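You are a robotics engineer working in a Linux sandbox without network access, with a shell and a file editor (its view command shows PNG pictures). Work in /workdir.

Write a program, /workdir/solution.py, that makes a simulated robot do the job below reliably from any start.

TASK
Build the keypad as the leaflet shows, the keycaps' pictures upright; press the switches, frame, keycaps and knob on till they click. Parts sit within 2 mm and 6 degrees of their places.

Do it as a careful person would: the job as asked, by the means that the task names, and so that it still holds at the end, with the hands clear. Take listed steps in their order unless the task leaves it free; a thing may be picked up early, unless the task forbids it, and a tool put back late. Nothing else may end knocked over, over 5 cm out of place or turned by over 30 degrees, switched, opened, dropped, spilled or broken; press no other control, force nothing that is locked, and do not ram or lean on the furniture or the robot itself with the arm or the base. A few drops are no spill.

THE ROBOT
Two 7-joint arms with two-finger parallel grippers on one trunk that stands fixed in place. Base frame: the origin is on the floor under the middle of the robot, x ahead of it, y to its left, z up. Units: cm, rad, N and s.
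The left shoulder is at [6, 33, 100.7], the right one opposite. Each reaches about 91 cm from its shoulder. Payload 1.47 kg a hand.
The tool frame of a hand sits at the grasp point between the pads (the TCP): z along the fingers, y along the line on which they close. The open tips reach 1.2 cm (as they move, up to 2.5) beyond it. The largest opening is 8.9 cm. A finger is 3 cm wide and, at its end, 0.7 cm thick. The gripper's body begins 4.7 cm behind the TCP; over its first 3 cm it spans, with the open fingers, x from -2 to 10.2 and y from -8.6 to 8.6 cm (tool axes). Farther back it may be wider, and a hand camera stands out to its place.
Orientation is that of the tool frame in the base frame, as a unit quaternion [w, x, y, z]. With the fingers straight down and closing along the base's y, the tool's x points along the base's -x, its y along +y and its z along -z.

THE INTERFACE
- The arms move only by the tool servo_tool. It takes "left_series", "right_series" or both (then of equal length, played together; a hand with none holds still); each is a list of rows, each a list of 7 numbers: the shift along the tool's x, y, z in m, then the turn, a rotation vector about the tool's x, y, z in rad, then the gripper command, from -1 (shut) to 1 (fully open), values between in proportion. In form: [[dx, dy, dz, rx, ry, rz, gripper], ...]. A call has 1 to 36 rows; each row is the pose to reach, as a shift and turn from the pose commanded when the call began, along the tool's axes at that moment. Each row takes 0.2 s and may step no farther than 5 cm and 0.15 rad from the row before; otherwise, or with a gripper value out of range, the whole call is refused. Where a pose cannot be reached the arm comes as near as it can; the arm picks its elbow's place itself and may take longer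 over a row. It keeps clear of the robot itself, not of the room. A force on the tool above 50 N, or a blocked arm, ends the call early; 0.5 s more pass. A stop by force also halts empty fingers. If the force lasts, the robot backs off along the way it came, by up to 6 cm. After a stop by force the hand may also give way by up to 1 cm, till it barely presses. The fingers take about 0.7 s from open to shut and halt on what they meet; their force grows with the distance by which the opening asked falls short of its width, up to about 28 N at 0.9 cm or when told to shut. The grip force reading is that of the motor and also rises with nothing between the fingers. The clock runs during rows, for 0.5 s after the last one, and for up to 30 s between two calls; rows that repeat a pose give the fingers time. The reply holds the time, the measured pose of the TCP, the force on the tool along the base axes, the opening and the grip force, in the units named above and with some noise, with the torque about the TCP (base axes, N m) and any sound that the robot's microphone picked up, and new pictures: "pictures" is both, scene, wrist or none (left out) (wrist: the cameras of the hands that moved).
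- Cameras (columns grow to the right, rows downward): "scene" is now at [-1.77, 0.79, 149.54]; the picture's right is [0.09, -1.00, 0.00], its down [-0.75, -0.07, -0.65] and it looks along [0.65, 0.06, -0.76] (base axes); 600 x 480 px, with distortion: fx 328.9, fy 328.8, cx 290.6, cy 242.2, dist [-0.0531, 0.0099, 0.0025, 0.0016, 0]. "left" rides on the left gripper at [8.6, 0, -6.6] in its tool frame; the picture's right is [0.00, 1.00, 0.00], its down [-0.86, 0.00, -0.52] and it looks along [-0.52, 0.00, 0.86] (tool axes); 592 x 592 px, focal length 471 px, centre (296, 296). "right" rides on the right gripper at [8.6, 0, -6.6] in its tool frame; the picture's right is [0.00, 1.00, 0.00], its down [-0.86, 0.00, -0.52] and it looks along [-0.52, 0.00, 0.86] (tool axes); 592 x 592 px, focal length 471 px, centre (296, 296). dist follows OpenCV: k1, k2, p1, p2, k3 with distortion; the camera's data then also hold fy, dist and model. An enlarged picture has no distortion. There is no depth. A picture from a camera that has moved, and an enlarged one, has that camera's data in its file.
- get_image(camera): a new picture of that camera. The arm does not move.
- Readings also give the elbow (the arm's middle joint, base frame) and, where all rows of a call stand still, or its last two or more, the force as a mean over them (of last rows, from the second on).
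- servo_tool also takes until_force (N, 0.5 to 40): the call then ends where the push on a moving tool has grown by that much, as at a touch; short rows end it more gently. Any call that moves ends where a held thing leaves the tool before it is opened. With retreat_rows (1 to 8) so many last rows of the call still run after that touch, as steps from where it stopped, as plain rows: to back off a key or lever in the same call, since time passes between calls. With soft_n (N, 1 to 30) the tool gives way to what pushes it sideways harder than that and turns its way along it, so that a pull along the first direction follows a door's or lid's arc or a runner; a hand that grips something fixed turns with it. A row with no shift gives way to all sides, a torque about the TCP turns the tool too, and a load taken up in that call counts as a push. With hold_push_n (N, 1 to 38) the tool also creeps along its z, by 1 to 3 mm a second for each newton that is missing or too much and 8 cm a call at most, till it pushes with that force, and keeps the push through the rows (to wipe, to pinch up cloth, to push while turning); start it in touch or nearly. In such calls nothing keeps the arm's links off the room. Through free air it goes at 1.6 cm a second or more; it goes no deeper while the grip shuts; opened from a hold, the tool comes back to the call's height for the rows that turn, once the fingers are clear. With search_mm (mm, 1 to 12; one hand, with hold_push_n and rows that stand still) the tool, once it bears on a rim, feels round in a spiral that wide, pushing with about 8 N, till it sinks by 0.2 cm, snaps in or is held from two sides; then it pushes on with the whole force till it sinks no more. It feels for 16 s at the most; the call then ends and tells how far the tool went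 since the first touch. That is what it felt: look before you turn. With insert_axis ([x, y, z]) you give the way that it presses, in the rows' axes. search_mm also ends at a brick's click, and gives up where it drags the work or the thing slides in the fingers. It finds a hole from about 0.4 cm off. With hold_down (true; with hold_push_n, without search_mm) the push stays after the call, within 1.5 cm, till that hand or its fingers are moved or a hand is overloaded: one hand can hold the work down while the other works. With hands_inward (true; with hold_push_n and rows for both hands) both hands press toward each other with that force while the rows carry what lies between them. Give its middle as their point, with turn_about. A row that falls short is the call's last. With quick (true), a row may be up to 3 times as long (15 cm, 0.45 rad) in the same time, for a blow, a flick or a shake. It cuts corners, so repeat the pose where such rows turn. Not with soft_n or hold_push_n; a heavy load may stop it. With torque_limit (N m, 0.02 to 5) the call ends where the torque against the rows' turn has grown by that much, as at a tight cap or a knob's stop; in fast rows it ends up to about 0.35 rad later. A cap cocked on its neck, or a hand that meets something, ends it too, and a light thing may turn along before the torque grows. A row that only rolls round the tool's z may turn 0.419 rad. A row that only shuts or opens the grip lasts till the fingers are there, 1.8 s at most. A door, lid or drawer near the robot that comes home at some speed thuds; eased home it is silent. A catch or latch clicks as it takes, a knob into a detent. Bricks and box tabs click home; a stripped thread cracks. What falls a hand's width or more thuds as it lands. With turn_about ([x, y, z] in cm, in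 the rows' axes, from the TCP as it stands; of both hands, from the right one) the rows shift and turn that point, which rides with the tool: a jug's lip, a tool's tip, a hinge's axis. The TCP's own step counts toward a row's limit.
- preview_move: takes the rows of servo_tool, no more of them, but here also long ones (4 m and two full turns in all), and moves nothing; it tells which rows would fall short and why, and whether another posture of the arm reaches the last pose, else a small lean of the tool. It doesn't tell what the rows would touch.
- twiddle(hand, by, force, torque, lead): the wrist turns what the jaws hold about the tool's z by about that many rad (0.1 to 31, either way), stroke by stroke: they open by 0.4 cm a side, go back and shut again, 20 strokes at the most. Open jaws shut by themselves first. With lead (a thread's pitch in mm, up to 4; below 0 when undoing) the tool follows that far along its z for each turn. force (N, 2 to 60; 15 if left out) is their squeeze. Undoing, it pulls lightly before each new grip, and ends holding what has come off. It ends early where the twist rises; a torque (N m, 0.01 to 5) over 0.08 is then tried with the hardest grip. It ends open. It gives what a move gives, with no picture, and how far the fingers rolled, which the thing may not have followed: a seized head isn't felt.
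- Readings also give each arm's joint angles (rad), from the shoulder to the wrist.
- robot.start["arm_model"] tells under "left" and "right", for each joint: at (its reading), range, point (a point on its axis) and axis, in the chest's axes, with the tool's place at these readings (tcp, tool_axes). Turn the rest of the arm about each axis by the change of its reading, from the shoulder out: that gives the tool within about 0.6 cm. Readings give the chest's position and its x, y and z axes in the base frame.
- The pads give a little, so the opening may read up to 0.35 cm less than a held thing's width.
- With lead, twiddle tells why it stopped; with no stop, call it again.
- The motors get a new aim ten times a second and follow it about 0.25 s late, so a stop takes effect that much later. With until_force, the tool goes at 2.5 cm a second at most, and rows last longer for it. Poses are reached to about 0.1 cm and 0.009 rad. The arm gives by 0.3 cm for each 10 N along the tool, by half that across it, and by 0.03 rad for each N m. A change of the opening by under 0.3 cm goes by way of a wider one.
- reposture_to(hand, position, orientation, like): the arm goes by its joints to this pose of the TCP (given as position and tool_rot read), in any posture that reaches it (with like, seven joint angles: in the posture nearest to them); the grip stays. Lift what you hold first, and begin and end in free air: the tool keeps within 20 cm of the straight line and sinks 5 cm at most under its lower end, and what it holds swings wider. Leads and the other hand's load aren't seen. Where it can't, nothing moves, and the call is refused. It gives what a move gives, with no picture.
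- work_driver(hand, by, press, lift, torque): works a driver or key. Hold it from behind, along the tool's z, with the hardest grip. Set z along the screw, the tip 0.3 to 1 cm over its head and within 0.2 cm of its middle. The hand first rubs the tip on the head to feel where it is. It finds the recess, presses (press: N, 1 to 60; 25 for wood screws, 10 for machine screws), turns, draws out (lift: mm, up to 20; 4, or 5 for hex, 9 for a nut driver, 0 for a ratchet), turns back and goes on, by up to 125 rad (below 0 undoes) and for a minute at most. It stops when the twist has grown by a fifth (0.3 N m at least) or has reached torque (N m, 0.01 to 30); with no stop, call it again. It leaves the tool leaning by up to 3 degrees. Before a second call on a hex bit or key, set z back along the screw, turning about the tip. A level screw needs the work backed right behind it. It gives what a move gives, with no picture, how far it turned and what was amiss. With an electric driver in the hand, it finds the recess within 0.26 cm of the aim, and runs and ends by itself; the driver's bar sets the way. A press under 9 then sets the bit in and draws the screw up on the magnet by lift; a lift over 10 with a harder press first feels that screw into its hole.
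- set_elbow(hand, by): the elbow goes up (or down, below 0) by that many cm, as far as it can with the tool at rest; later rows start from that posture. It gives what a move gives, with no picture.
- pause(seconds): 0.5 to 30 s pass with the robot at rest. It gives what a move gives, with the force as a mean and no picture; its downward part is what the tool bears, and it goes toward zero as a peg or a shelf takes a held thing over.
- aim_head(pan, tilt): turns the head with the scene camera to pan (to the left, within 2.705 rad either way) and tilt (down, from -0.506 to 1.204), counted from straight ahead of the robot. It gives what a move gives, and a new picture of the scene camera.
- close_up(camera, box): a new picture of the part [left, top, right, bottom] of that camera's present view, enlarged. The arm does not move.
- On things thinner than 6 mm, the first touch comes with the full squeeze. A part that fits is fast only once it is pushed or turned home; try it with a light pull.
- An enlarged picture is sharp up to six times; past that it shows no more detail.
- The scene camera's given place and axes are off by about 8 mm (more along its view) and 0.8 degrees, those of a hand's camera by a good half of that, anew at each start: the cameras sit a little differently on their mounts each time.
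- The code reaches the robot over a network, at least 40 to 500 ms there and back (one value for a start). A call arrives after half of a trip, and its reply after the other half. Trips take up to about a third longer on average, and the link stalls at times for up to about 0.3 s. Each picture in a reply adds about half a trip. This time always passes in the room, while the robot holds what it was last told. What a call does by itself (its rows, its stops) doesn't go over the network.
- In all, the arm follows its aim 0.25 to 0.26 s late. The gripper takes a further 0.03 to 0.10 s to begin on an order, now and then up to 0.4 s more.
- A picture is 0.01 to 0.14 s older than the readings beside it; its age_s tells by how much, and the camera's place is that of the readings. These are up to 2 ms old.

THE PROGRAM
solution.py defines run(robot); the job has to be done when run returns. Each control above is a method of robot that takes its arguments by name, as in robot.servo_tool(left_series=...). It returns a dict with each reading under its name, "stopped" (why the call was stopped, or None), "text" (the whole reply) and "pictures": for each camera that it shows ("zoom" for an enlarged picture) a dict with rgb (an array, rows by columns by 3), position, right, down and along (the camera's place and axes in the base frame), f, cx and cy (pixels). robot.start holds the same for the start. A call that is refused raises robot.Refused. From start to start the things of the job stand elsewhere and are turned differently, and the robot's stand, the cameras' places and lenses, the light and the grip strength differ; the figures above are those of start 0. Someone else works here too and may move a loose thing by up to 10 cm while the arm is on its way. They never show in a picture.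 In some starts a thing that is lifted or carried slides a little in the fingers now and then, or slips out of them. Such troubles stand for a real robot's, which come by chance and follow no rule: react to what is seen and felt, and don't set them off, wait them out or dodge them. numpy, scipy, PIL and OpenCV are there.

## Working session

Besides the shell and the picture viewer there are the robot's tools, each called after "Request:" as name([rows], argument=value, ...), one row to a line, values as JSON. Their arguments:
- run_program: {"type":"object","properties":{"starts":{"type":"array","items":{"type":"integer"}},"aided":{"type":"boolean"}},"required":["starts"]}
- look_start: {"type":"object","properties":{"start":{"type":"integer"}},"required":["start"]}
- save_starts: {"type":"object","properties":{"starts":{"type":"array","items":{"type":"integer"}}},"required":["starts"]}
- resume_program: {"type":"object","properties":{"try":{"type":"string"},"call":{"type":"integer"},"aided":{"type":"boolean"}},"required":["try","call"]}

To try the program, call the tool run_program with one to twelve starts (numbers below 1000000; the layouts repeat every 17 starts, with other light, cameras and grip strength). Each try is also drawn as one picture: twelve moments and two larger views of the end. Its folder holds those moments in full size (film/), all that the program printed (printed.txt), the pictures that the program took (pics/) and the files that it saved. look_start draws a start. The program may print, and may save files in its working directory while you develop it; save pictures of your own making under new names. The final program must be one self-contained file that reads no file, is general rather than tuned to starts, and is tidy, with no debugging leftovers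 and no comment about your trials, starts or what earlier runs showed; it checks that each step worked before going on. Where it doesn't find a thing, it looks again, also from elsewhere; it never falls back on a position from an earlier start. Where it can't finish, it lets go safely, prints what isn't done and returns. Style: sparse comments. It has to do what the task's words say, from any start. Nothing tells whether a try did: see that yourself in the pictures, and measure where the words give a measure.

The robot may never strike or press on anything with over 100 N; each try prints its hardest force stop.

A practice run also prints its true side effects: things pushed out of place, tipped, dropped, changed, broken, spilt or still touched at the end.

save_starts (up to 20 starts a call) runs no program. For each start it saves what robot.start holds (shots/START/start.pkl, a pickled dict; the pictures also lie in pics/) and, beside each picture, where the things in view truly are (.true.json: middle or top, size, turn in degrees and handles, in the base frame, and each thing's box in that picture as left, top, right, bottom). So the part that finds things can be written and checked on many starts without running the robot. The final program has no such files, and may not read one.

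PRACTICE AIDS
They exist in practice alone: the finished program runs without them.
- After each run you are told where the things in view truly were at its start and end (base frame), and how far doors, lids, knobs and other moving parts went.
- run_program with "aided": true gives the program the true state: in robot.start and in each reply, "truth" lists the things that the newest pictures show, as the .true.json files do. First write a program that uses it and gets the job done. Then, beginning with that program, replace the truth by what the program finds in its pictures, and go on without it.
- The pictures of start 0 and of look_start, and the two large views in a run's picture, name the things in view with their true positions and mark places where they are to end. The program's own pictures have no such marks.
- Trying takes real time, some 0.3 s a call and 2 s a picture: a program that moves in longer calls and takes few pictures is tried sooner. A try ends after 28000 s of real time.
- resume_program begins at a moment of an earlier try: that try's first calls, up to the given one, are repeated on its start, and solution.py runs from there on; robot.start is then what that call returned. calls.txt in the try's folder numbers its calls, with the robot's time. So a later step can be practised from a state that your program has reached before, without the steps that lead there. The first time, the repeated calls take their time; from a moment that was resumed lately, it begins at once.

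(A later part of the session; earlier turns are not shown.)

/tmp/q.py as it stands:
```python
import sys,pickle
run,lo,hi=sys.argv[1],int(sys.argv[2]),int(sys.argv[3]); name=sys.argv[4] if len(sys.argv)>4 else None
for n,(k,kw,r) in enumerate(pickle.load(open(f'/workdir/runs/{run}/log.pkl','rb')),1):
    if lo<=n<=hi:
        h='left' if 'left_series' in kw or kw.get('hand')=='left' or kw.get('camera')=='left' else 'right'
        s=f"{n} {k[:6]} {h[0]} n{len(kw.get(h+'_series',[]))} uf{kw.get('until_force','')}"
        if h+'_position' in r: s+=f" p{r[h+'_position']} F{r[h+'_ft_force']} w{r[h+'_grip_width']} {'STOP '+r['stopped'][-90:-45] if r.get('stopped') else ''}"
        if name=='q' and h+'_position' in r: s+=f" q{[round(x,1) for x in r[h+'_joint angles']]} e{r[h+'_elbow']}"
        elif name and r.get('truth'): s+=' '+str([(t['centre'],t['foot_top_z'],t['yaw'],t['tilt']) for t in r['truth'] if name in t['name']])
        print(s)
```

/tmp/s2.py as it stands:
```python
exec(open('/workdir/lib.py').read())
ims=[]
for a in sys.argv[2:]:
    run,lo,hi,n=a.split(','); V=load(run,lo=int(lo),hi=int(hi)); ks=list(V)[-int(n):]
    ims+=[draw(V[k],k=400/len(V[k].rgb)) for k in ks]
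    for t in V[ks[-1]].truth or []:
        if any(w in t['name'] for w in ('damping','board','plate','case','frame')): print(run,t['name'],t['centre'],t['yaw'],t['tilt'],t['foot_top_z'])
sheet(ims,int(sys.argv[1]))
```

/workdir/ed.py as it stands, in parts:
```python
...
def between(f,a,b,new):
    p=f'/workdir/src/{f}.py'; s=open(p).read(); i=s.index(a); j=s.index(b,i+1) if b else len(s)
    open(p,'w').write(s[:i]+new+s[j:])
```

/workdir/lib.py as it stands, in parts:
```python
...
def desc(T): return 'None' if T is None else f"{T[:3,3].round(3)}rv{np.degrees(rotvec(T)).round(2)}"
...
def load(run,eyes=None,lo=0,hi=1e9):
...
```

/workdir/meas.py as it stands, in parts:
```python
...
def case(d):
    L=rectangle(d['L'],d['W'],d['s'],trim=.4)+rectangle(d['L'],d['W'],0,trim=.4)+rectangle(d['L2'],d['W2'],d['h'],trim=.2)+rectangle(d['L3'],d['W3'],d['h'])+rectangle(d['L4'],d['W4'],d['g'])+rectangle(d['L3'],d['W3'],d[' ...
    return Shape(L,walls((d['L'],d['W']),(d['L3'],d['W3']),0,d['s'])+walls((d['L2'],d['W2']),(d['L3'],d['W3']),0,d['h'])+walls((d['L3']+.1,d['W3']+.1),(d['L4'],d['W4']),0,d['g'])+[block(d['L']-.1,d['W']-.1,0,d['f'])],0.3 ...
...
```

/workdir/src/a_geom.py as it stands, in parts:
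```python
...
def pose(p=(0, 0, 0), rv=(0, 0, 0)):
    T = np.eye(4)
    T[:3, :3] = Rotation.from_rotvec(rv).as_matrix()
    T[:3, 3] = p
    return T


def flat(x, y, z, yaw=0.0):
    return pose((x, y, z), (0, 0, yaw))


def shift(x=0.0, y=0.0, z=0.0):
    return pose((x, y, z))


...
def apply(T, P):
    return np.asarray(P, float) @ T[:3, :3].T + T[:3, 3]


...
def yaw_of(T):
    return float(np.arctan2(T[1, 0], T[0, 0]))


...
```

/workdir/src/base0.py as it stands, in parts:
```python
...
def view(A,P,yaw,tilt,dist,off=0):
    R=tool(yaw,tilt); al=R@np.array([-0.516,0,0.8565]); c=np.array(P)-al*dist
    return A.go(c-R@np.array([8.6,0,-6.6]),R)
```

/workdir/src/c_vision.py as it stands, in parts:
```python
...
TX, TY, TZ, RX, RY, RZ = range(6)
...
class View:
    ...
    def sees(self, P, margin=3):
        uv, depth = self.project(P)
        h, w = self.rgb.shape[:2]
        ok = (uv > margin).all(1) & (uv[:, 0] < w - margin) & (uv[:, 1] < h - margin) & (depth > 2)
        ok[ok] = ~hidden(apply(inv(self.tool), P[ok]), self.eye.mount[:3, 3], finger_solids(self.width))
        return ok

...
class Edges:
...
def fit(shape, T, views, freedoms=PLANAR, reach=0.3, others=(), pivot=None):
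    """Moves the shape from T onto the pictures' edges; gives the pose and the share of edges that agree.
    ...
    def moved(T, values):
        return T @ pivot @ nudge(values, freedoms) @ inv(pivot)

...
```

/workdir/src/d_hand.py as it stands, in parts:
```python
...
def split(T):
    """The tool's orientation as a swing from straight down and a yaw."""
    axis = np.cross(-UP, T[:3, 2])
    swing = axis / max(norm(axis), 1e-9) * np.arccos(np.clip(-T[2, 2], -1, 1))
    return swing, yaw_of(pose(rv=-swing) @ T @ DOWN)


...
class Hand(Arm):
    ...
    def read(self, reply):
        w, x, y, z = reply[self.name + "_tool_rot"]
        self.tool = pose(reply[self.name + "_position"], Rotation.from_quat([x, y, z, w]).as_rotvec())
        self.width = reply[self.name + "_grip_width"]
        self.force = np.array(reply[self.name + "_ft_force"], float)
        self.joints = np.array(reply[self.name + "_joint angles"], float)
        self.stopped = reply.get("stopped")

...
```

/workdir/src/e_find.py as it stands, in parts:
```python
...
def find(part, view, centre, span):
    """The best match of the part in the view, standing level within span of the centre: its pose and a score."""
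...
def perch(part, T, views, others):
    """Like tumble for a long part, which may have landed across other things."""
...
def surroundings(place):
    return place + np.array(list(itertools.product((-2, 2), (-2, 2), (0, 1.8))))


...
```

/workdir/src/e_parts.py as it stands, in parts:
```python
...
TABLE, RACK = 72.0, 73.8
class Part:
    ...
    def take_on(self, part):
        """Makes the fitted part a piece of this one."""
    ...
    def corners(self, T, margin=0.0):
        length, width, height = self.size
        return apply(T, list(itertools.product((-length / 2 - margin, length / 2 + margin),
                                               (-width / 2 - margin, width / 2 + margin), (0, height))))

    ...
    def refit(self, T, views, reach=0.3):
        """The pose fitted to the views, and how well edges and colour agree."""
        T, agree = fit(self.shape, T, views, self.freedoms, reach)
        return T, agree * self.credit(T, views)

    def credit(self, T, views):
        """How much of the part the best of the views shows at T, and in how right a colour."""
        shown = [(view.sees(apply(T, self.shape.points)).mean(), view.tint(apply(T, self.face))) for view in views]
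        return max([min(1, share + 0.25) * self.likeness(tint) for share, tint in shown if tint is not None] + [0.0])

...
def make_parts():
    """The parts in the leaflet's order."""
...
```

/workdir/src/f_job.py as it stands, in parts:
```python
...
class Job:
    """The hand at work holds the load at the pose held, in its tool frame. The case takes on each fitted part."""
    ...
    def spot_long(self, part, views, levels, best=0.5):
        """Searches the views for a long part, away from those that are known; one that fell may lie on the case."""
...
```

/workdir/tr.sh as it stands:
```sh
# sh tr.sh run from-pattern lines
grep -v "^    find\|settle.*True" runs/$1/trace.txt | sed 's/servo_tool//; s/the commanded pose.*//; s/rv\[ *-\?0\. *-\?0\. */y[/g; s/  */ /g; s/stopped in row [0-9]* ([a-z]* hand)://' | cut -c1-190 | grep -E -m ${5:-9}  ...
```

View /workdir/v/a.png

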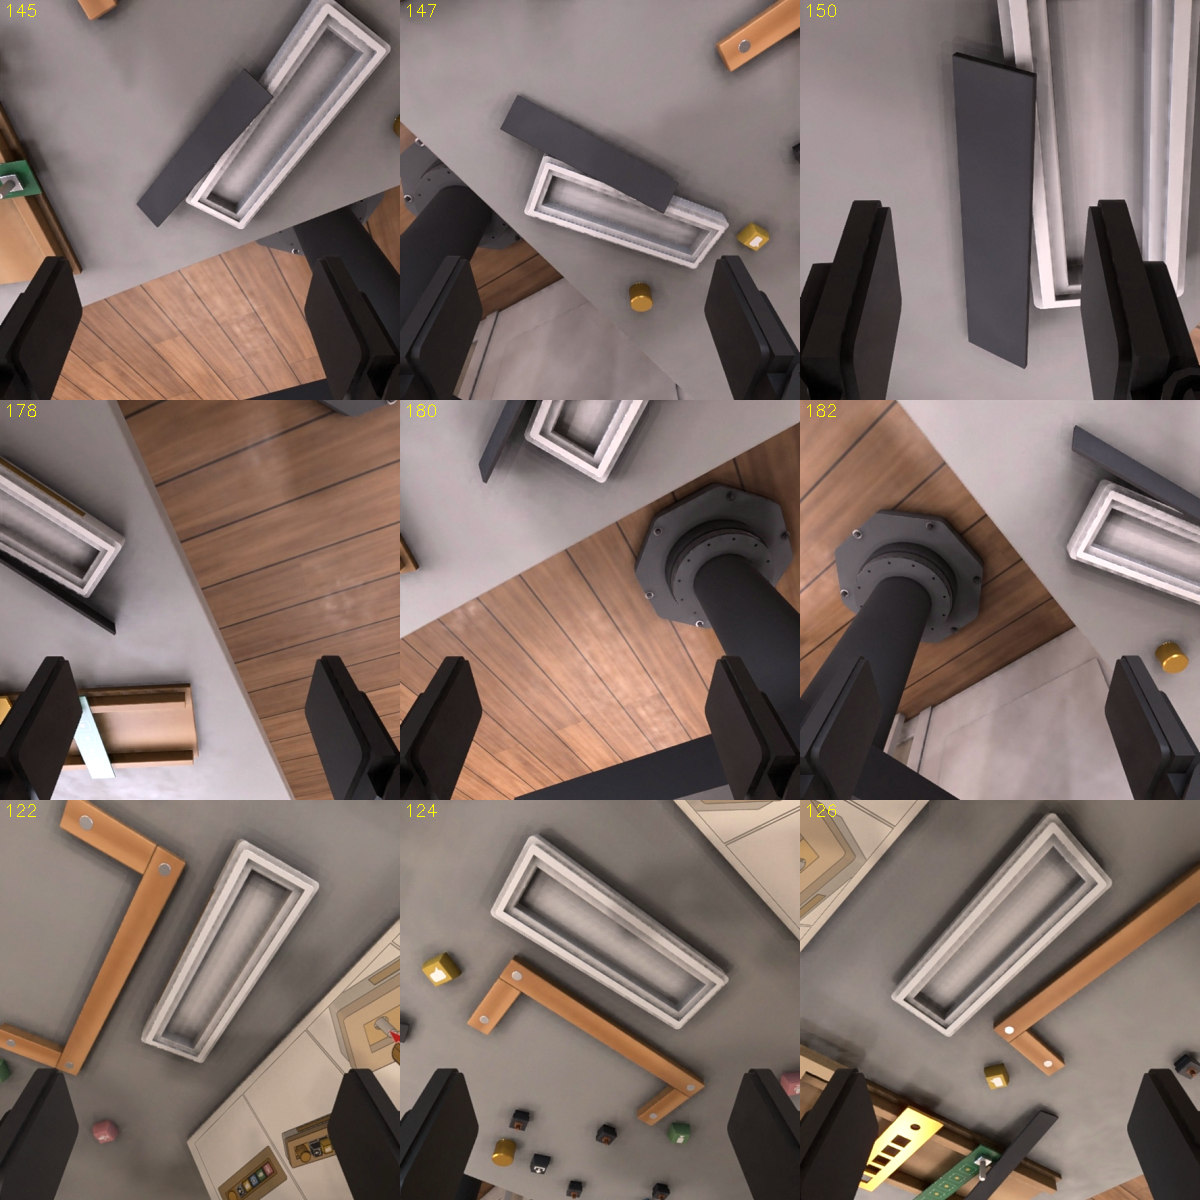

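```bash
cd /workdir; python3 /tmp/s2.py 3 028_start1,230,240,3 028_start10,262,272,3 028_start11,298,304,3 028_start15,360,369,3; python3 /tmp/q.py 028_start1 240 243 board | cut -c1-200;  python3 /tmp/q.py 028_start10 272 275 board | cut -c1-200; sh tr.sh 028_start15 "DROP plate" 14 0 1
```

```text
028_start1 keypad case [54.4, 2.4, 72.9] -94.0 0 [72.0, 73.7]
028_start1 damping pad [54.4, 2.3, 72.6] -95.0 0 [72.5, 72.7]
028_start1 circuit board [59.2, 11.4, 74.6] -91.0 13 [72.0, 77.1]
028_start1 brass plate [71.9, 18.5, 73.9] -88.0 0 [73.8, 74.1]
028_start10 keypad case [55.3, 3.0, 72.9] -91.0 0 [72.0, 73.7]
028_start10 damping pad [55.3, 3.1, 72.6] -91.0 0 [72.5, 72.7]
028_start10 circuit board [59.6, 5.5, 73.7] -91.0 34 [72.0, 75.3]
028_start10 brass plate [70.6, 20.0, 73.9] -87.0 0 [73.8, 74.1]
028_start10 top frame [79.4, 20.4, 74.2] -87.0 0 [73.8, 74.7]
028_start11 keypad case [57.9, -1.5, 72.9] -166.0 0 [72.0, 73.7]
028_start11 damping pad [57.9, -1.5, 72.6] -166.0 0 [72.5, 72.7]
028_start11 circuit board [57.6, 4.8, 73.6] -153.0 25 [72.0, 75.1]
028_start11 brass plate [69.2, 23.6, 73.9] -114.0 0 [73.8, 74.1]
028_start11 top frame [77.3, 20.1, 74.2] -114.0 0 [73.8, 74.7]
028_start15 keypad case [56.8, -2.3, 72.9] -92.0 0 [72.0, 73.7]
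028_start15 damping pad [56.9, -2.3, 72.6] -92.0 0 [72.5, 72.7]
028_start15 circuit board [56.8, -2.3, 73.9] -92.0 0 [72.7, 75.0]
028_start15 brass plate [53.6, -2.1, 73.2] -92.0 38 [72.0, 74.4]
028_start15 top frame [79.7, 26.4, 74.2] -98.0 0 [73.8, 74.7]
240 close_ l n0 uf [([59.2, 11.4, 74.6], [72.0, 77.1], -91.0, 13)]
241 servo_ l n6 uf p[59.19, 6.71, 76.87] F[0.4, -0.5, 0.5] w2.55  [([59.2, 11.4, 74.6], [72.0, 77.1], -91.0, 13)]
242 servo_ l n9 uf4 p[59.24, 6.79, 75.45] F[1.7, -0.6, 0.7] w2.55 STOP  as was asked; the commanded pose now lies on [([59.2, 11.4, 74.6], [72.0, 77.1], -91.0, 13)]
243 servo_ l n4 uf p[59.25, 6.79, 75.45] F[1.3, -0.4, -0.3] w2.55  [([59.2, 11.4, 74.6], [72.0, 77.1], -91.0, 13)]
272 close_ l n0 uf [([59.6, 5.5, 73.7], [72.0, 75.3], -91.0, 34)]
273 servo_ l n6 uf p[59.9, 9.91, 76.8] F[0.1, 0.4, 0.3] w2.56  [([59.6, 5.5, 73.7], [72.0, 75.3], -91.0, 34)]
274 servo_ l n10 uf4 p[59.94, 9.83, 75.71] F[0.5, 0.2, 0.2] w2.56 STOP  as was asked; the commanded pose now lies on [([59.6, 5.5, 73.7], [72.0, 75.3], -91.0, 34)]
275 servo_ l n4 uf p[59.94, 9.82, 75.71] F[0.8, 0.3, 0.4] w2.56  [([59.6, 5.5, 73.7], [72.0, 75.3], -91.0, 34)]
DROP plate [-0.07 -2.65 3.66]y[-0.]
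== cp 345 t 786.1 g plate
 perch 375 -> ([53.81 -2.09 72.8 ]rv[ 10.1 -10.2 -90.6],0.543)
 study 375 plate -> None
 locate 375 plate -> None
== cp 375 t 874.8 install plate
 refit 378 -> ([53.75 -2.15 72.79]rv[ 10.2 -10.2 -90.8],0.493)
 confirm 378 plate [53.81 -2.09 72.8 ]rv[ 10.1 -10.2 -90.6] -> None
 take 382 TROUBLE the fingers met something beside the plate
== cp 385 t 899.0 g plate
 perch 407 -> ([53.82 -2.1 72.82]rv[ 5. -5.6 -91.2],0.504)
 study 407 plate -> None
 locate 407 plate -> None
== cp 407 t 970.1 install plate
 refit 410 -> ([53.7 -2.09 72.81]rv[ 5. -5.6 -91.2],0.489)
```

View /workdir/v/a.png

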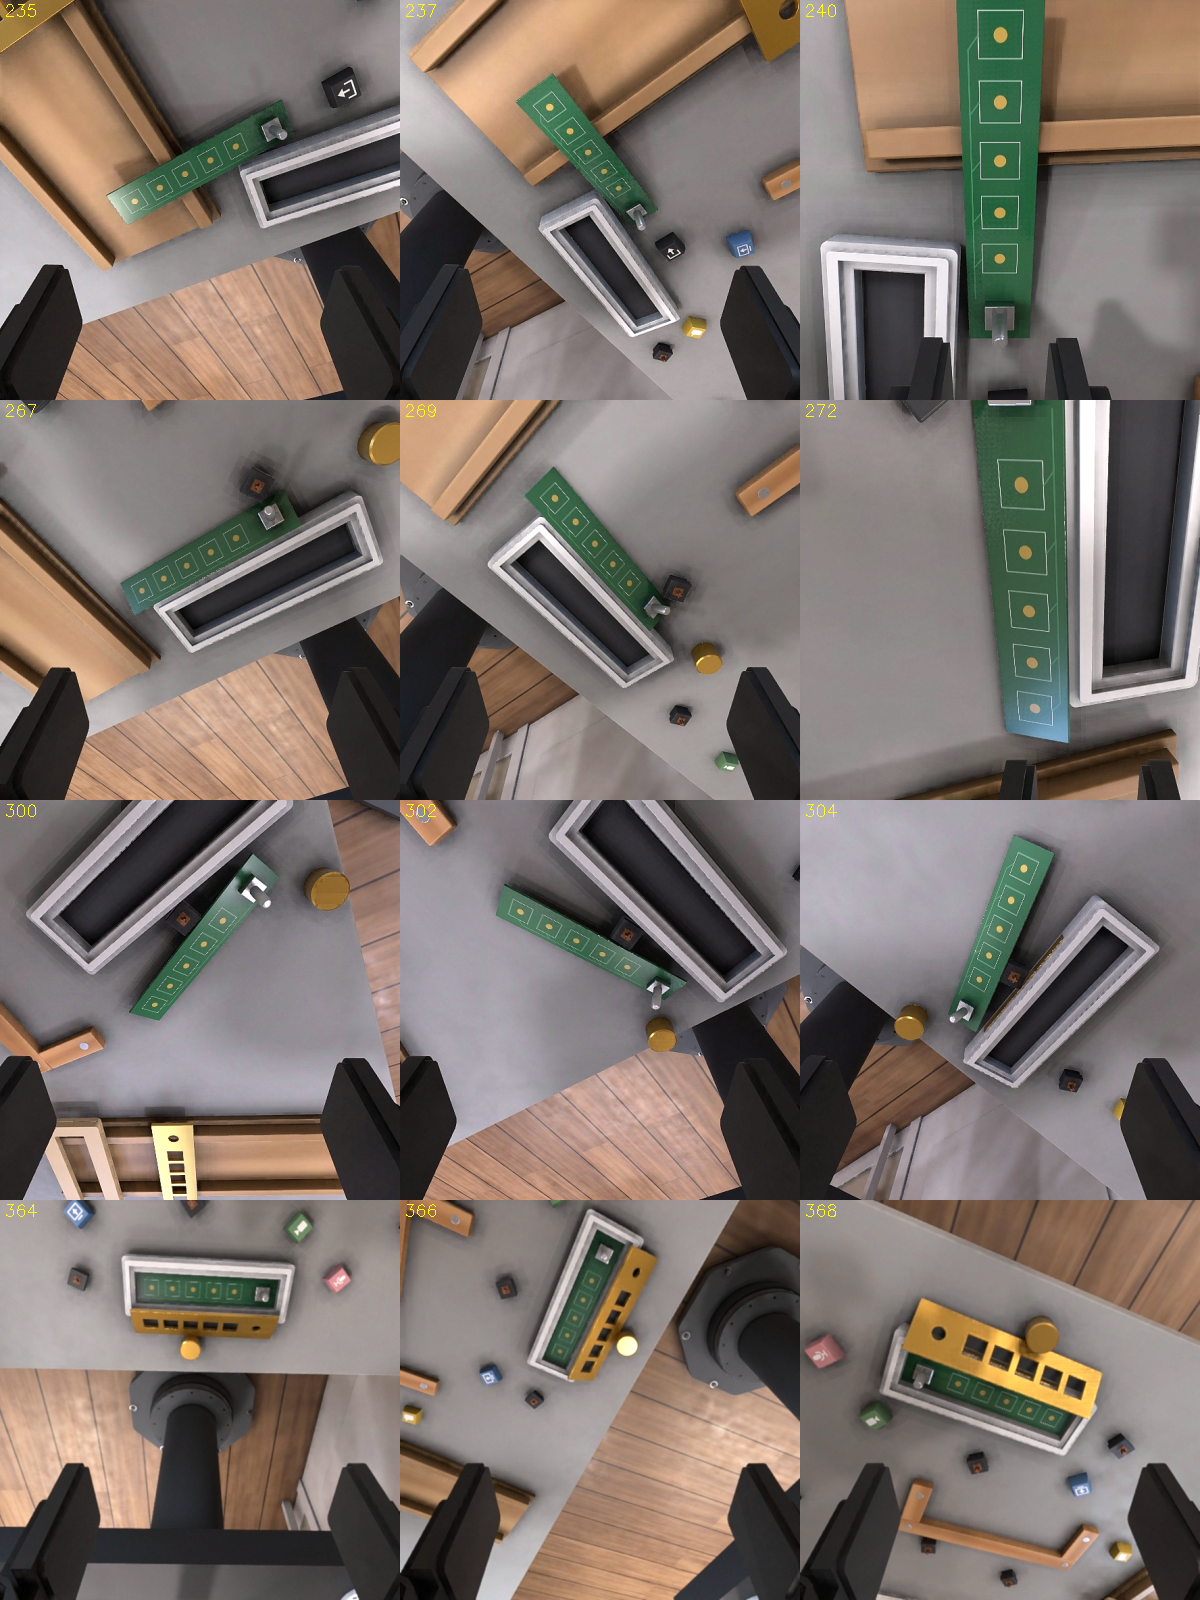

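```bash
cd /workdir; cat slips.py; python3 slips.py 019 020 021 022 023 024 025 026 027 028 2>&1 | cut -c1-200 | tail -50
```

```text
import pickle,glob,sys,numpy as np
for d in sorted(sum((glob.glob(f'runs/{a}_start*') for a in sys.argv[1:]),[])):
    try:
        if 'left the tool' not in open(d+'/trace.txt').read(): continue
        L=pickle.load(open(d+'/log.pkl','rb'))
    except Exception: continue
    for n,(k,kw,r) in enumerate(L):
        if 'left the tool' in (r.get('stopped') or ''):
            h='left' if 'left_series' in kw else 'right'
            m=n-1
            while m>0 and not (L[m][0]=='servo_tool' and h+'_series' in L[m][1] and abs(L[m][1][h+'_series'][0][6]-kw[h+'_series'][0][6])>1e-3): m-=1
            g=L[m+1][2]; p0=np.array(g[h+'_position']); p1=np.array(r[h+'_position'])
            near=lambda q,p:min([t for t in q.get('truth') or [] if t['name'] not in('parts rest','leaflet')],key=lambda t:np.linalg.norm(np.subtract(t['centre'][:2],p[:2])),default=None)
            a=near(g,p0)
            later=[t for q in L[n:n+14] for t in (q[2].get('truth') or []) if a and t['name']==a['name'] and np.linalg.norm(np.subtract(t['centre'][:2],p1[:2]))<6]
            b=later[-1] if later else {}
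            print(d[5:],n+1,a and a['name'],f"w{g[h+'_grip_width']} way {np.linalg.norm((p1-p0)[:2]):.1f} z {p1[2]-72:.1f} ->",b.get('foot_top_z'),'tilt',b.get('tilt'))
022_start0 232 key switch w1.59 way 11.1 z 6.7 -> [72.0, 73.6] tilt 0
025_start104 277 key switch w1.56 way 17.3 z 6.2 -> None tilt None
025_start108 489 keycap w1.8 way 15.6 z 5.8 -> None tilt None
025_start108 514 keycap w1.8 way 0.1 z 4.9 -> [71.8, 73.9] tilt 105
025_start114 226 brass plate w3.58 way 23.1 z 9.9 -> [72.0, 72.3] tilt 0
025_start114 581 keycap w1.78 way 8.4 z 5.9 -> [71.8, 73.9] tilt 105
027_start4 131 damping pad w2.56 way 9.8 z 4.8 -> [72.6, 73.5] tilt 9
028_start11 184 damping pad w2.55 way 4.7 z 5.0 -> [72.0, 72.2] tilt 0
```

```bash
cd /workdir; sh tr.sh 028_start2 "DROP switch" 75 0 1 | cut -c1-150 | grep -v "recognise.*,0\.[0-3]"
```

```text
DROP switch [-0.97 1.45 2.93]y[6.6]
== cp 517 t 1160.5 g switch
 fit see_keypad [-0.04 0. 0. ]y[-0.2] 0.82
 free_place 543 G(w1.70,l0.00) 0 -> [ 64.75 -13.11 74.73]rv[-29.2 177.6 0.2]
 lower 549 [ 64.75 -13.11 74.73]rv[-29.2 177.6 0.2] -> 0.720
 grope 549 TROUBLE the switch cannot be set down there
 locate 549 TROUBLE the switch cannot be set down there
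 lower 556 [58.97 -0.83 76.45]rv[163.6 74.9 -0. ] -> 0.010
== cp 559 t 1264.1 g switch
 recognise 573 -> (exit,exit,[54.85 5.76 72. ]y[143.4],0.825)
 recognise 574 -> (switch,switch,[68.19 7.85 72. ]y[81.],0.919)
 recognise 575 -> (camera,camera,[68.74 0.8 72. ]y[-6.8],0.891)
 recognise 576 -> (switch,switch,[51.91 1.3 72. ]y[73.6],0.815)
 recognise 582 -> (microphone,microphone,[62.03 -7.2 72. ]y[-100.8],0.856)
 recognise 585 -> (knob,knob,[ 58.96 -11.71 72. ]y[0.],1.000)
 recognise 586 -> (switch,switch,[ 73.7 -23.73 72. ]y[1.],0.904)
 recognise 587 -> (chat,chat,[68.47 -8.78 72. ]y[46.9],0.920)
 recognise 588 -> (screen,screen,[77.97 -5.86 72. ]y[-3.4],0.946)
 locate 588 switch -> None
== cp 588 t 1328.4 install switch
 refit 592 -> ([59.07 -0.67 73.72]y[-129.],0.588)
 confirm 592 switch [58.94 -0.86 73.72]y[-130.8] -> None
 take 599 TROUBLE the switch is not gripped as it should be
== cp 602 t 1363.7 g switch
 fit see_keypad [0.01 0. 0. ]y[-0.] 0.72
 free_place 626 G(w1.64,l0.00) 0 -> [ 53.74 -14.11 74.78]rv[ 33.9 -176.6 -0.1]
 lower 632 [ 53.74 -14.11 74.78]rv[ 33.9 -176.6 -0.1] -> 0.680
 grope 632 TROUBLE the switch cannot be set down there
 locate 632 TROUBLE the switch cannot be set down there
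 lower 639 [58.98 -0.84 76.5 ]rv[-163.6 -75.1 -0.4] -> -0.080
== cp 642 t 1464.3 g switch
 recognise 659 -> (switch,switch,[ 73.65 -23.55 72. ]y[1.3],0.887)
 recognise 660 -> (switch,switch,[68.25 8.01 72. ]y[80.9],0.996)
 recognise 661 -> (switch,switch,[51.93 1.44 72. ]y[72.6],0.882)
 recognise 662 -> (screen,screen,[77.98 -5.83 72. ]y[-2.9],0.933)
 recognise 666 -> (knob,knob,[ 59.01 -11.59 72. ]y[0.],0.972)
 recognise 667 -> (camera,camera,[68.79 0.89 72. ]y[-7.8],0.840)
 recognise 668 -> (exit,exit,[54.92 5.95 72. ]y[144.6],0.894)
 recognise 672 -> (microphone,microphone,[62.07 -7.33 72. ]y[-101.8],0.869)
 recognise 673 -> (chat,chat,[68.49 -8.9 72. ]y[46.5],0.869)
 locate 673 switch -> None
== cp 673 t 1521.9 install switch
 refit 676 -> ([59.2 -0.7 73.72]y[-136.6],0.296)
 confirm 676 TROUBLE the switch is not where it was
 take 676 TROUBLE the switch is not where it was
== cp 679 t 1535.0 g switch
 examine 714 [47.52 9.96 72. ] -> None
 fit see_keypad [0. 0.02 0. ]y[-0.1] 0.77
 free_place 723 G(w1.65,l0.00) 0 -> [ 64.83 -12.16 74.66]rv[ 30.5 -177.2 0.3]
 lower 728 [ 64.83 -12.16 74.66]rv[ 30.5 -177.2 0.3] -> 0.720
 grope 728 TROUBLE the switch cannot be set down there
 locate 728 TROUBLE the switch cannot be set down there
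 lower 735 [58.89 -0.85 76.38]rv[-163.6 -74.6 -0.2] -> -0.010
== cp 738 t 1695.5 g switch
 recognise 752 -> (switch,switch,[ 73.73 -23.73 72. ]y[1.4],1.000)
 recognise 753 -> (exit,exit,[54.81 5.84 72. ]y[143.5],0.847)
 recognise 754 -> (microphone,microphone,[62.07 -7.26 72. ]y[-100.6],0.911)
 recognise 755 -> (chat,chat,[68.48 -8.79 72. ]y[45.5],0.886)
 recognise 756 -> (switch,switch,[68.17 7.96 72. ]y[81.1],0.923)
```

```bash
cd /workdir; export OMP_NUM_THREADS=1; cat > /tmp/p1.py <<'E'
exec(open('/workdir/lib.py').read())
import multiprocessing as mp,re
def perch2(part, T, views, others):
    def refine(S, stages):
        for freedoms, reach in stages:
            S, agree = fit(part.shape, S, views, freedoms, reach, others)
        return S, agree * part.credit(S, views)
    rough = ((TZ, TY, TX), 1.0), ((RY, RZ, TZ, TY, TX), 0.6)
    fine = ((RX, TZ, TY, TX, RY, RZ), 0.5), ((TX, RY, RZ, TY, TZ, RX), 0.3)
    starts = [T @ flat(0, 0, 0, flip) @ pose(rv=(0, pitch, 0)) @ pose(rv=(roll, 0, 0))
              for flip in ((0, np.pi) if part.period > 4 else (0,)) for pitch in (-0.14, 0, 0.14) for roll in (0, -0.55, 0.55, -1.1, 1.1)]
    found=sorted((refine(S, rough + fine) for S in starts), key=lambda f: -f[1])
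    T, score = max(found[:1]+[refine(S, rough[1:] + fine) for S,_ in found[:3]], key=lambda f: f[1])
    return T,score
def case_(a):
    run,n,name=a
    cps=sorted(int(f.split('cp')[-1][:-4]) for f in glob.glob(f'/workdir/runs/{run}/cp*.pkl')); cp=max(c for c in cps if c<n)
    st=pickle.load(open(f'/workdir/runs/{run}/cp{cp}.pkl','rb')); parts=make_parts(); case=parts[0]
    for p,s in zip(parts,st['parts']): p.at,p.last=s[0],s[1]
    for i in st['built']: case.take_on(parts[i])
    part=[p for p in parts if p.name==name][0]
    V=load(run,lo=cp,hi=n); ks=list(V); close=[V[k] for k in ks[-4:]]; views=[V[k] for k in ks[-9:-4]]
    class J: 
        def known(s,but=None): return [p for p in parts if p.at is not None and p is not but]
    j=J(); j.case=case
    Job.spot_long(j,part,views,(TABLE, TABLE + 1, RACK, RACK + 1), 0.3)
    if part.at is None: return f'{a} not spotted'
    t=[t for t in close[-1].truth+close[0].truth if {'pad':'damping'}.get(name,name) in t['name']][0]
    useful=[view for view in close + views if view.sees(apply(part.at, part.shape.points)).mean() > 0.4][:4]
    t0=time.time(); T,sc=perch2(part,part.at,useful,[(case.shape,case.at)])
    z=apply(T,part.corners(np.eye(4)))[:,2]
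    return f"{a} spot {desc(part.at)} n{len(useful)}\n   -> {T[:3,3].round(2)} yaw {np.degrees(yaw_of(T)):.0f} tilt {np.degrees(np.arccos(T[2,2])):.0f} z {z.min():.1f}-{z.max():.1f} score {sc:.2f} {time.time()-t0:.0f}s | truth {t['centre']} {t['yaw']} {t['tilt']} {t['foot_top_z']}"
C=[('028_start4',172,'pad'),('028_start4',307,'pad'),('028_start4',372,'pad'),('028_start14',147,'pad'),('028_start14',182,'pad'),('028_start1',237,'board'),('028_start10',269,'board'),('028_start10',298,'board'),('028_start11',304,'board'),('028_start11',327,'board'),('028_start15',375,'plate'),('028_start15',407,'plate'),('028_start16',126,'pad')]
if __name__=='__main__':
    with mp.Pool(6) as p:
        for r in p.imap(case_,C): print(r)
E
nproc; timeout 550 python3 /tmp/p1.py
```

```text
1
('028_start4', 172, 'pad') spot [47.202  2.169 73.   ]rv[  0.     0.   -89.79] n4
   -> [46.85  2.76 72.48] yaw -90 tilt 36 z 71.7-73.4 score 0.47 30s | truth [55.6, 8.1, 73.1] -73.0 50 [72.0, 74.1]
('028_start4', 307, 'pad') spot [47.145  2.028 73.   ]rv[  0.    0.  -89.8] n4
   -> [47.09  1.69 71.91] yaw -90 tilt 71 z 70.5-73.4 score 0.27 38s | truth [55.6, 8.1, 73.1] -73.0 50 [72.0, 74.1]
('028_start4', 372, 'pad') spot [55.816  8.16  73.   ]rv[  0.     0.   -72.32] n4
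   -> [55.69  8.07 72.99] yaw -72 tilt 50 z 72.0-74.1 score 0.68 37s | truth [55.6, 8.1, 73.1] -73.0 50 [72.0, 74.1]
('028_start14', 147, 'pad') spot [57.74  12.017 73.   ]rv[  0.     0.   -64.78] n4
   -> [57.7  11.98 73.04] yaw -64 tilt 30 z 72.0-74.2 score 0.86 33s | truth [57.7, 12.0, 73.1] -64.0 30 [72.0, 74.3]
('028_start14', 182, 'pad') spot [46.835 14.432 72.   ]rv[ -0.    -0.   -90.28] n4
   -> [47.01 14.66 72.73] yaw -90 tilt 45 z 71.8-73.8 score 0.32 37s | truth [57.8, 12.0, 73.2] -64.0 65 [72.0, 74.4]
('028_start1', 237, 'board') spot [59.238 11.73  73.   ]rv[ -0.    -0.   -92.77] n4
   -> [59.14 11.7  73.49] yaw -91 tilt 13 z 72.0-77.1 score 0.91 110s | truth [59.2, 11.4, 74.6] -91.0 13 [72.0, 77.1]
('028_start10', 269, 'board') spot [58.855  5.591 72.   ]rv[ -0.    -0.   -91.45] n4
   -> [59.    5.52 72.71] yaw -91 tilt 34 z 72.0-75.3 score 0.97 79s | truth [59.6, 5.5, 73.7] -91.0 34 [72.0, 75.3]
('028_start10', 298, 'board') spot [59.118  5.51  73.   ]rv[ -0.    -0.   -91.32] n4
   -> [59.02  5.53 72.74] yaw -91 tilt 35 z 72.0-75.3 score 0.94 94s | truth [59.6, 5.5, 73.7] -91.0 34 [72.0, 75.3]
('028_start11', 304, 'board') spot [57.929  4.283 72.   ]rv[  -0.    -0.  -152.5] n4
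   -> [57.84  4.4  72.54] yaw -153 tilt 26 z 71.9-75.1 score 0.89 104s | truth [57.6, 4.8, 73.6] -153.0 25 [72.0, 75.1]
('028_start11', 327, 'board') spot [57.885  4.36  72.   ]rv[  -0.     -0.   -152.49] n4
   -> [57.84  4.4  72.59] yaw -153 tilt 26 z 72.0-75.2 score 0.88 103s | truth [57.6, 4.8, 73.6] -153.0 25 [72.0, 75.1]
('028_start15', 375, 'plate') spot [53.755 -2.118 73.   ]rv[ -0.    -0.   -91.29] n4
   -> [53.72 -2.1  73.1 ] yaw -91 tilt 40 z 71.9-74.5 score 0.79 98s | truth [53.6, -2.1, 73.2] -92.0 38 [72.0, 74.4]
('028_start15', 407, 'plate') spot [53.722 -2.089 73.   ]rv[ -0.    -0.   -91.19] n4
   -> [53.73 -2.11 73.1 ] yaw -91 tilt 40 z 71.9-74.5 score 0.84 27s | truth [53.6, -2.1, 73.2] -92.0 38 [72.0, 74.4]
('028_start16', 126, 'pad') spot [ 65.574 -46.375  73.8  ]rv[  -0.     -0.   -131.49] n4
   -> [ 65.13 -45.89  73.05] yaw -131 tilt 60 z 71.9-74.3 score 0.61 12s | truth [63.9, -24.6, 73.9] -126.0 19 [72.0, 75.9]
```

```bash
cd /workdir; export OMP_NUM_THREADS=1; cat ed.py; cat > /tmp/e1.py <<'E'
exec(open('/workdir/ed.py').read())
between('e_find','def perch(','def surroundings(','''def perch(part, place, views, others):
    """Like find for a long part near the place, which may have landed across other things."""
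    def refine(T, stages):
        for freedoms, reach in stages:
            T, agree = fit(part.shape, T, views, freedoms, reach, others)
        return T, agree * part.credit(T, views)

    stages = (((TZ, TY, TX), 1.0), ((RY, RZ, TZ, TY, TX), 0.6), ((RX, TZ, TY, TX, RY, RZ), 0.5), ((TX, RY, RZ, TY, TZ, RX), 0.3))
    flips, found = (0, np.pi) if part.period > 4 else (0,), []
    for roll in (0, -0.55, 0.55, -1.1, 1.1):
        R = pose(rv=(roll, 0, 0))
        form = copy.copy(part)
        form.shape, form.face = part.shape.moved(R), apply(R, part.face)
        T = max((find(form, view, np.r_[place[:2], TABLE + 1], 5) for view in views), key=lambda f: f[1])[0]
        if T is not None:
            found += [refine(T @ pose(rv=(0, pitch, 0)) @ R @ flat(0, 0, 0, flip), stages)
                      for pitch in (-0.16, 0, 0.16) for flip in flips]
        found.sort(key=lambda f: -f[1])
        if found and found[0][1] > 0.9:
            break
    T, score = max([(None, 0.0)] + found + [refine(T, stages[1:]) for T, _ in found[:3]], key=lambda f: f[1])
    for z in (TABLE, RACK):
        if T is not None and T[2, 2] > 0.998 and abs(T[2, 3] - z) + 6 * abs(T[2, 0]) < 0.25:
            return part.refit(flat(*T[:2, 3], z, yaw_of(T)), views)
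    return T, score


''')
E
python3 /tmp/e1.py; cat > /tmp/p1.py <<'E'
exec(open('/workdir/lib.py').read())
def case_(a):
    run,n,name=a
    cps=sorted(int(f.split('cp')[-1][:-4]) for f in glob.glob(f'/workdir/runs/{run}/cp*.pkl')); cp=max(c for c in cps if c<n)
    st=pickle.load(open(f'/workdir/runs/{run}/cp{cp}.pkl','rb')); parts=make_parts(); case=parts[0]
    for p,s in zip(parts,st['parts']): p.at,p.last=s[0],s[1]
    for i in st['built']: case.take_on(parts[i])
    part=[p for p in parts if p.name==name][0]
    V=load(run,lo=cp,hi=n); ks=list(V); close=[V[k] for k in ks[-4:]]; views=[V[k] for k in ks[-9:-4]]
    t=[t for v in close+views for t in v.truth if {'pad':'damping'}.get(name,name) in t['name']][0]
    L=shift(1.5,-1.5)@flat(*t['centre'][:2],73,np.radians(t['yaw']))
    useful=[view for view in close + views if view.sees(apply(L, part.shape.points)).mean() > 0.4][:4]
    t0=time.time(); T,sc=perch(part,L[:3,3],useful,[(case.shape,case.at)])
    z=apply(T,part.corners(np.eye(4)))[:,2]
    return f"{a} {[v.n for v in useful]} -> {T[:3,3].round(2)} yaw {np.degrees(yaw_of(T)):.0f} tilt {np.degrees(np.arccos(T[2,2])):.0f} z {z.min():.1f}-{z.max():.1f} score {sc:.2f} {time.time()-t0:.0f}s | truth {t['centre']} {t['yaw']} {t['tilt']} {t['foot_top_z']}"
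C=[('028_start4',172,'pad'),('028_start4',372,'pad'),('028_start14',147,'pad'),('028_start14',182,'pad'),('028_start14',321,'pad'),('028_start1',237,'board'),('028_start10',269,'board'),('028_start11',304,'board'),('028_start15',375,'plate'),('028_start16',126,'pad'),('028_start16',172,'pad')]
for c in C: print(case_(c),flush=True)
E
timeout 570 python3 /tmp/p1.py
```

```text
import sys
def sub(f,old,new,count=1):
    p=f'/workdir/src/{f}.py'; s=open(p).read()
    if s.count(old)<1: raise SystemExit(f'NOT FOUND in {f}: {old[:70]}')
    if count==1 and s.count(old)>1: raise SystemExit(f'AMBIGUOUS in {f}: {old[:70]}')
    open(p,'w').write(s.replace(old,new))
def between(f,a,b,new):
    p=f'/workdir/src/{f}.py'; s=open(p).read(); i=s.index(a); j=s.index(b,i+1) if b else len(s)
    open(p,'w').write(s[:i]+new+s[j:])
('028_start4', 172, 'pad') [166, 168, 170, 172] -> [55.67  8.11 73.  ] yaw 108 tilt 50 z 72.0-74.1 score 0.68 12s | truth [55.6, 8.1, 73.1] -73.0 50 [72.0, 74.1]
('028_start4', 372, 'pad') [366, 368, 370, 372] -> [55.69  8.07 72.99] yaw 108 tilt 50 z 72.0-74.1 score 0.68 12s | truth [55.6, 8.1, 73.1] -73.0 50 [72.0, 74.1]
('028_start14', 147, 'pad') [140, 143, 145, 147] -> [57.7  11.99 73.04] yaw 116 tilt 30 z 72.0-74.2 score 0.86 11s | truth [57.7, 12.0, 73.1] -64.0 30 [72.0, 74.3]
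('028_start14', 182, 'pad') [175, 178, 182, 164] -> [57.71 11.84 73.14] yaw 116 tilt 65 z 71.9-74.4 score 0.73 9s | truth [57.8, 12.0, 73.2] -64.0 65 [72.0, 74.4]
('028_start14', 321, 'pad') [314, 317, 319, 321] -> [57.72 11.92 73.18] yaw 116 tilt 65 z 72.0-74.4 score 0.88 10s | truth [57.8, 12.0, 73.2] -64.0 65 [72.0, 74.4]
('028_start1', 237, 'board') [231, 233, 235, 237] -> [59.14 11.7  73.49] yaw -91 tilt 13 z 72.0-77.1 score 0.91 7s | truth [59.2, 11.4, 74.6] -91.0 13 [72.0, 77.1]
('028_start10', 269, 'board') [263, 265, 267, 269] -> [59.    5.52 72.71] yaw -91 tilt 34 z 72.0-75.3 score 0.97 13s | truth [59.6, 5.5, 73.7] -91.0 34 [72.0, 75.3]
('028_start11', 304, 'board') [298, 300, 302, 304] -> [57.84  4.4  72.54] yaw -153 tilt 26 z 71.9-75.1 score 0.89 36s | truth [57.6, 4.8, 73.6] -153.0 25 [72.0, 75.1]
('028_start15', 375, 'plate') [368, 371, 373, 375] -> [53.74 -2.09 73.06] yaw -91 tilt 38 z 71.9-74.4 score 0.76 36s | truth [53.6, -2.1, 73.2] -92.0 38 [72.0, 74.4]
('028_start16', 126, 'pad') [126, 108, 111, 113] -> [ 63.99 -24.58  73.82] yaw 54 tilt 19 z 72.0-75.8 score 0.89 12s | truth [63.9, -24.6, 73.9] -126.0 19 [72.0, 75.9]
('028_start16', 172, 'pad') [165, 168, 170, 172] -> [ 63.96 -24.59  73.81] yaw 54 tilt 19 z 72.0-75.8 score 0.82 13s | truth [63.9, -24.6, 73.9] -126.0 19 [72.0, 75.9]
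```

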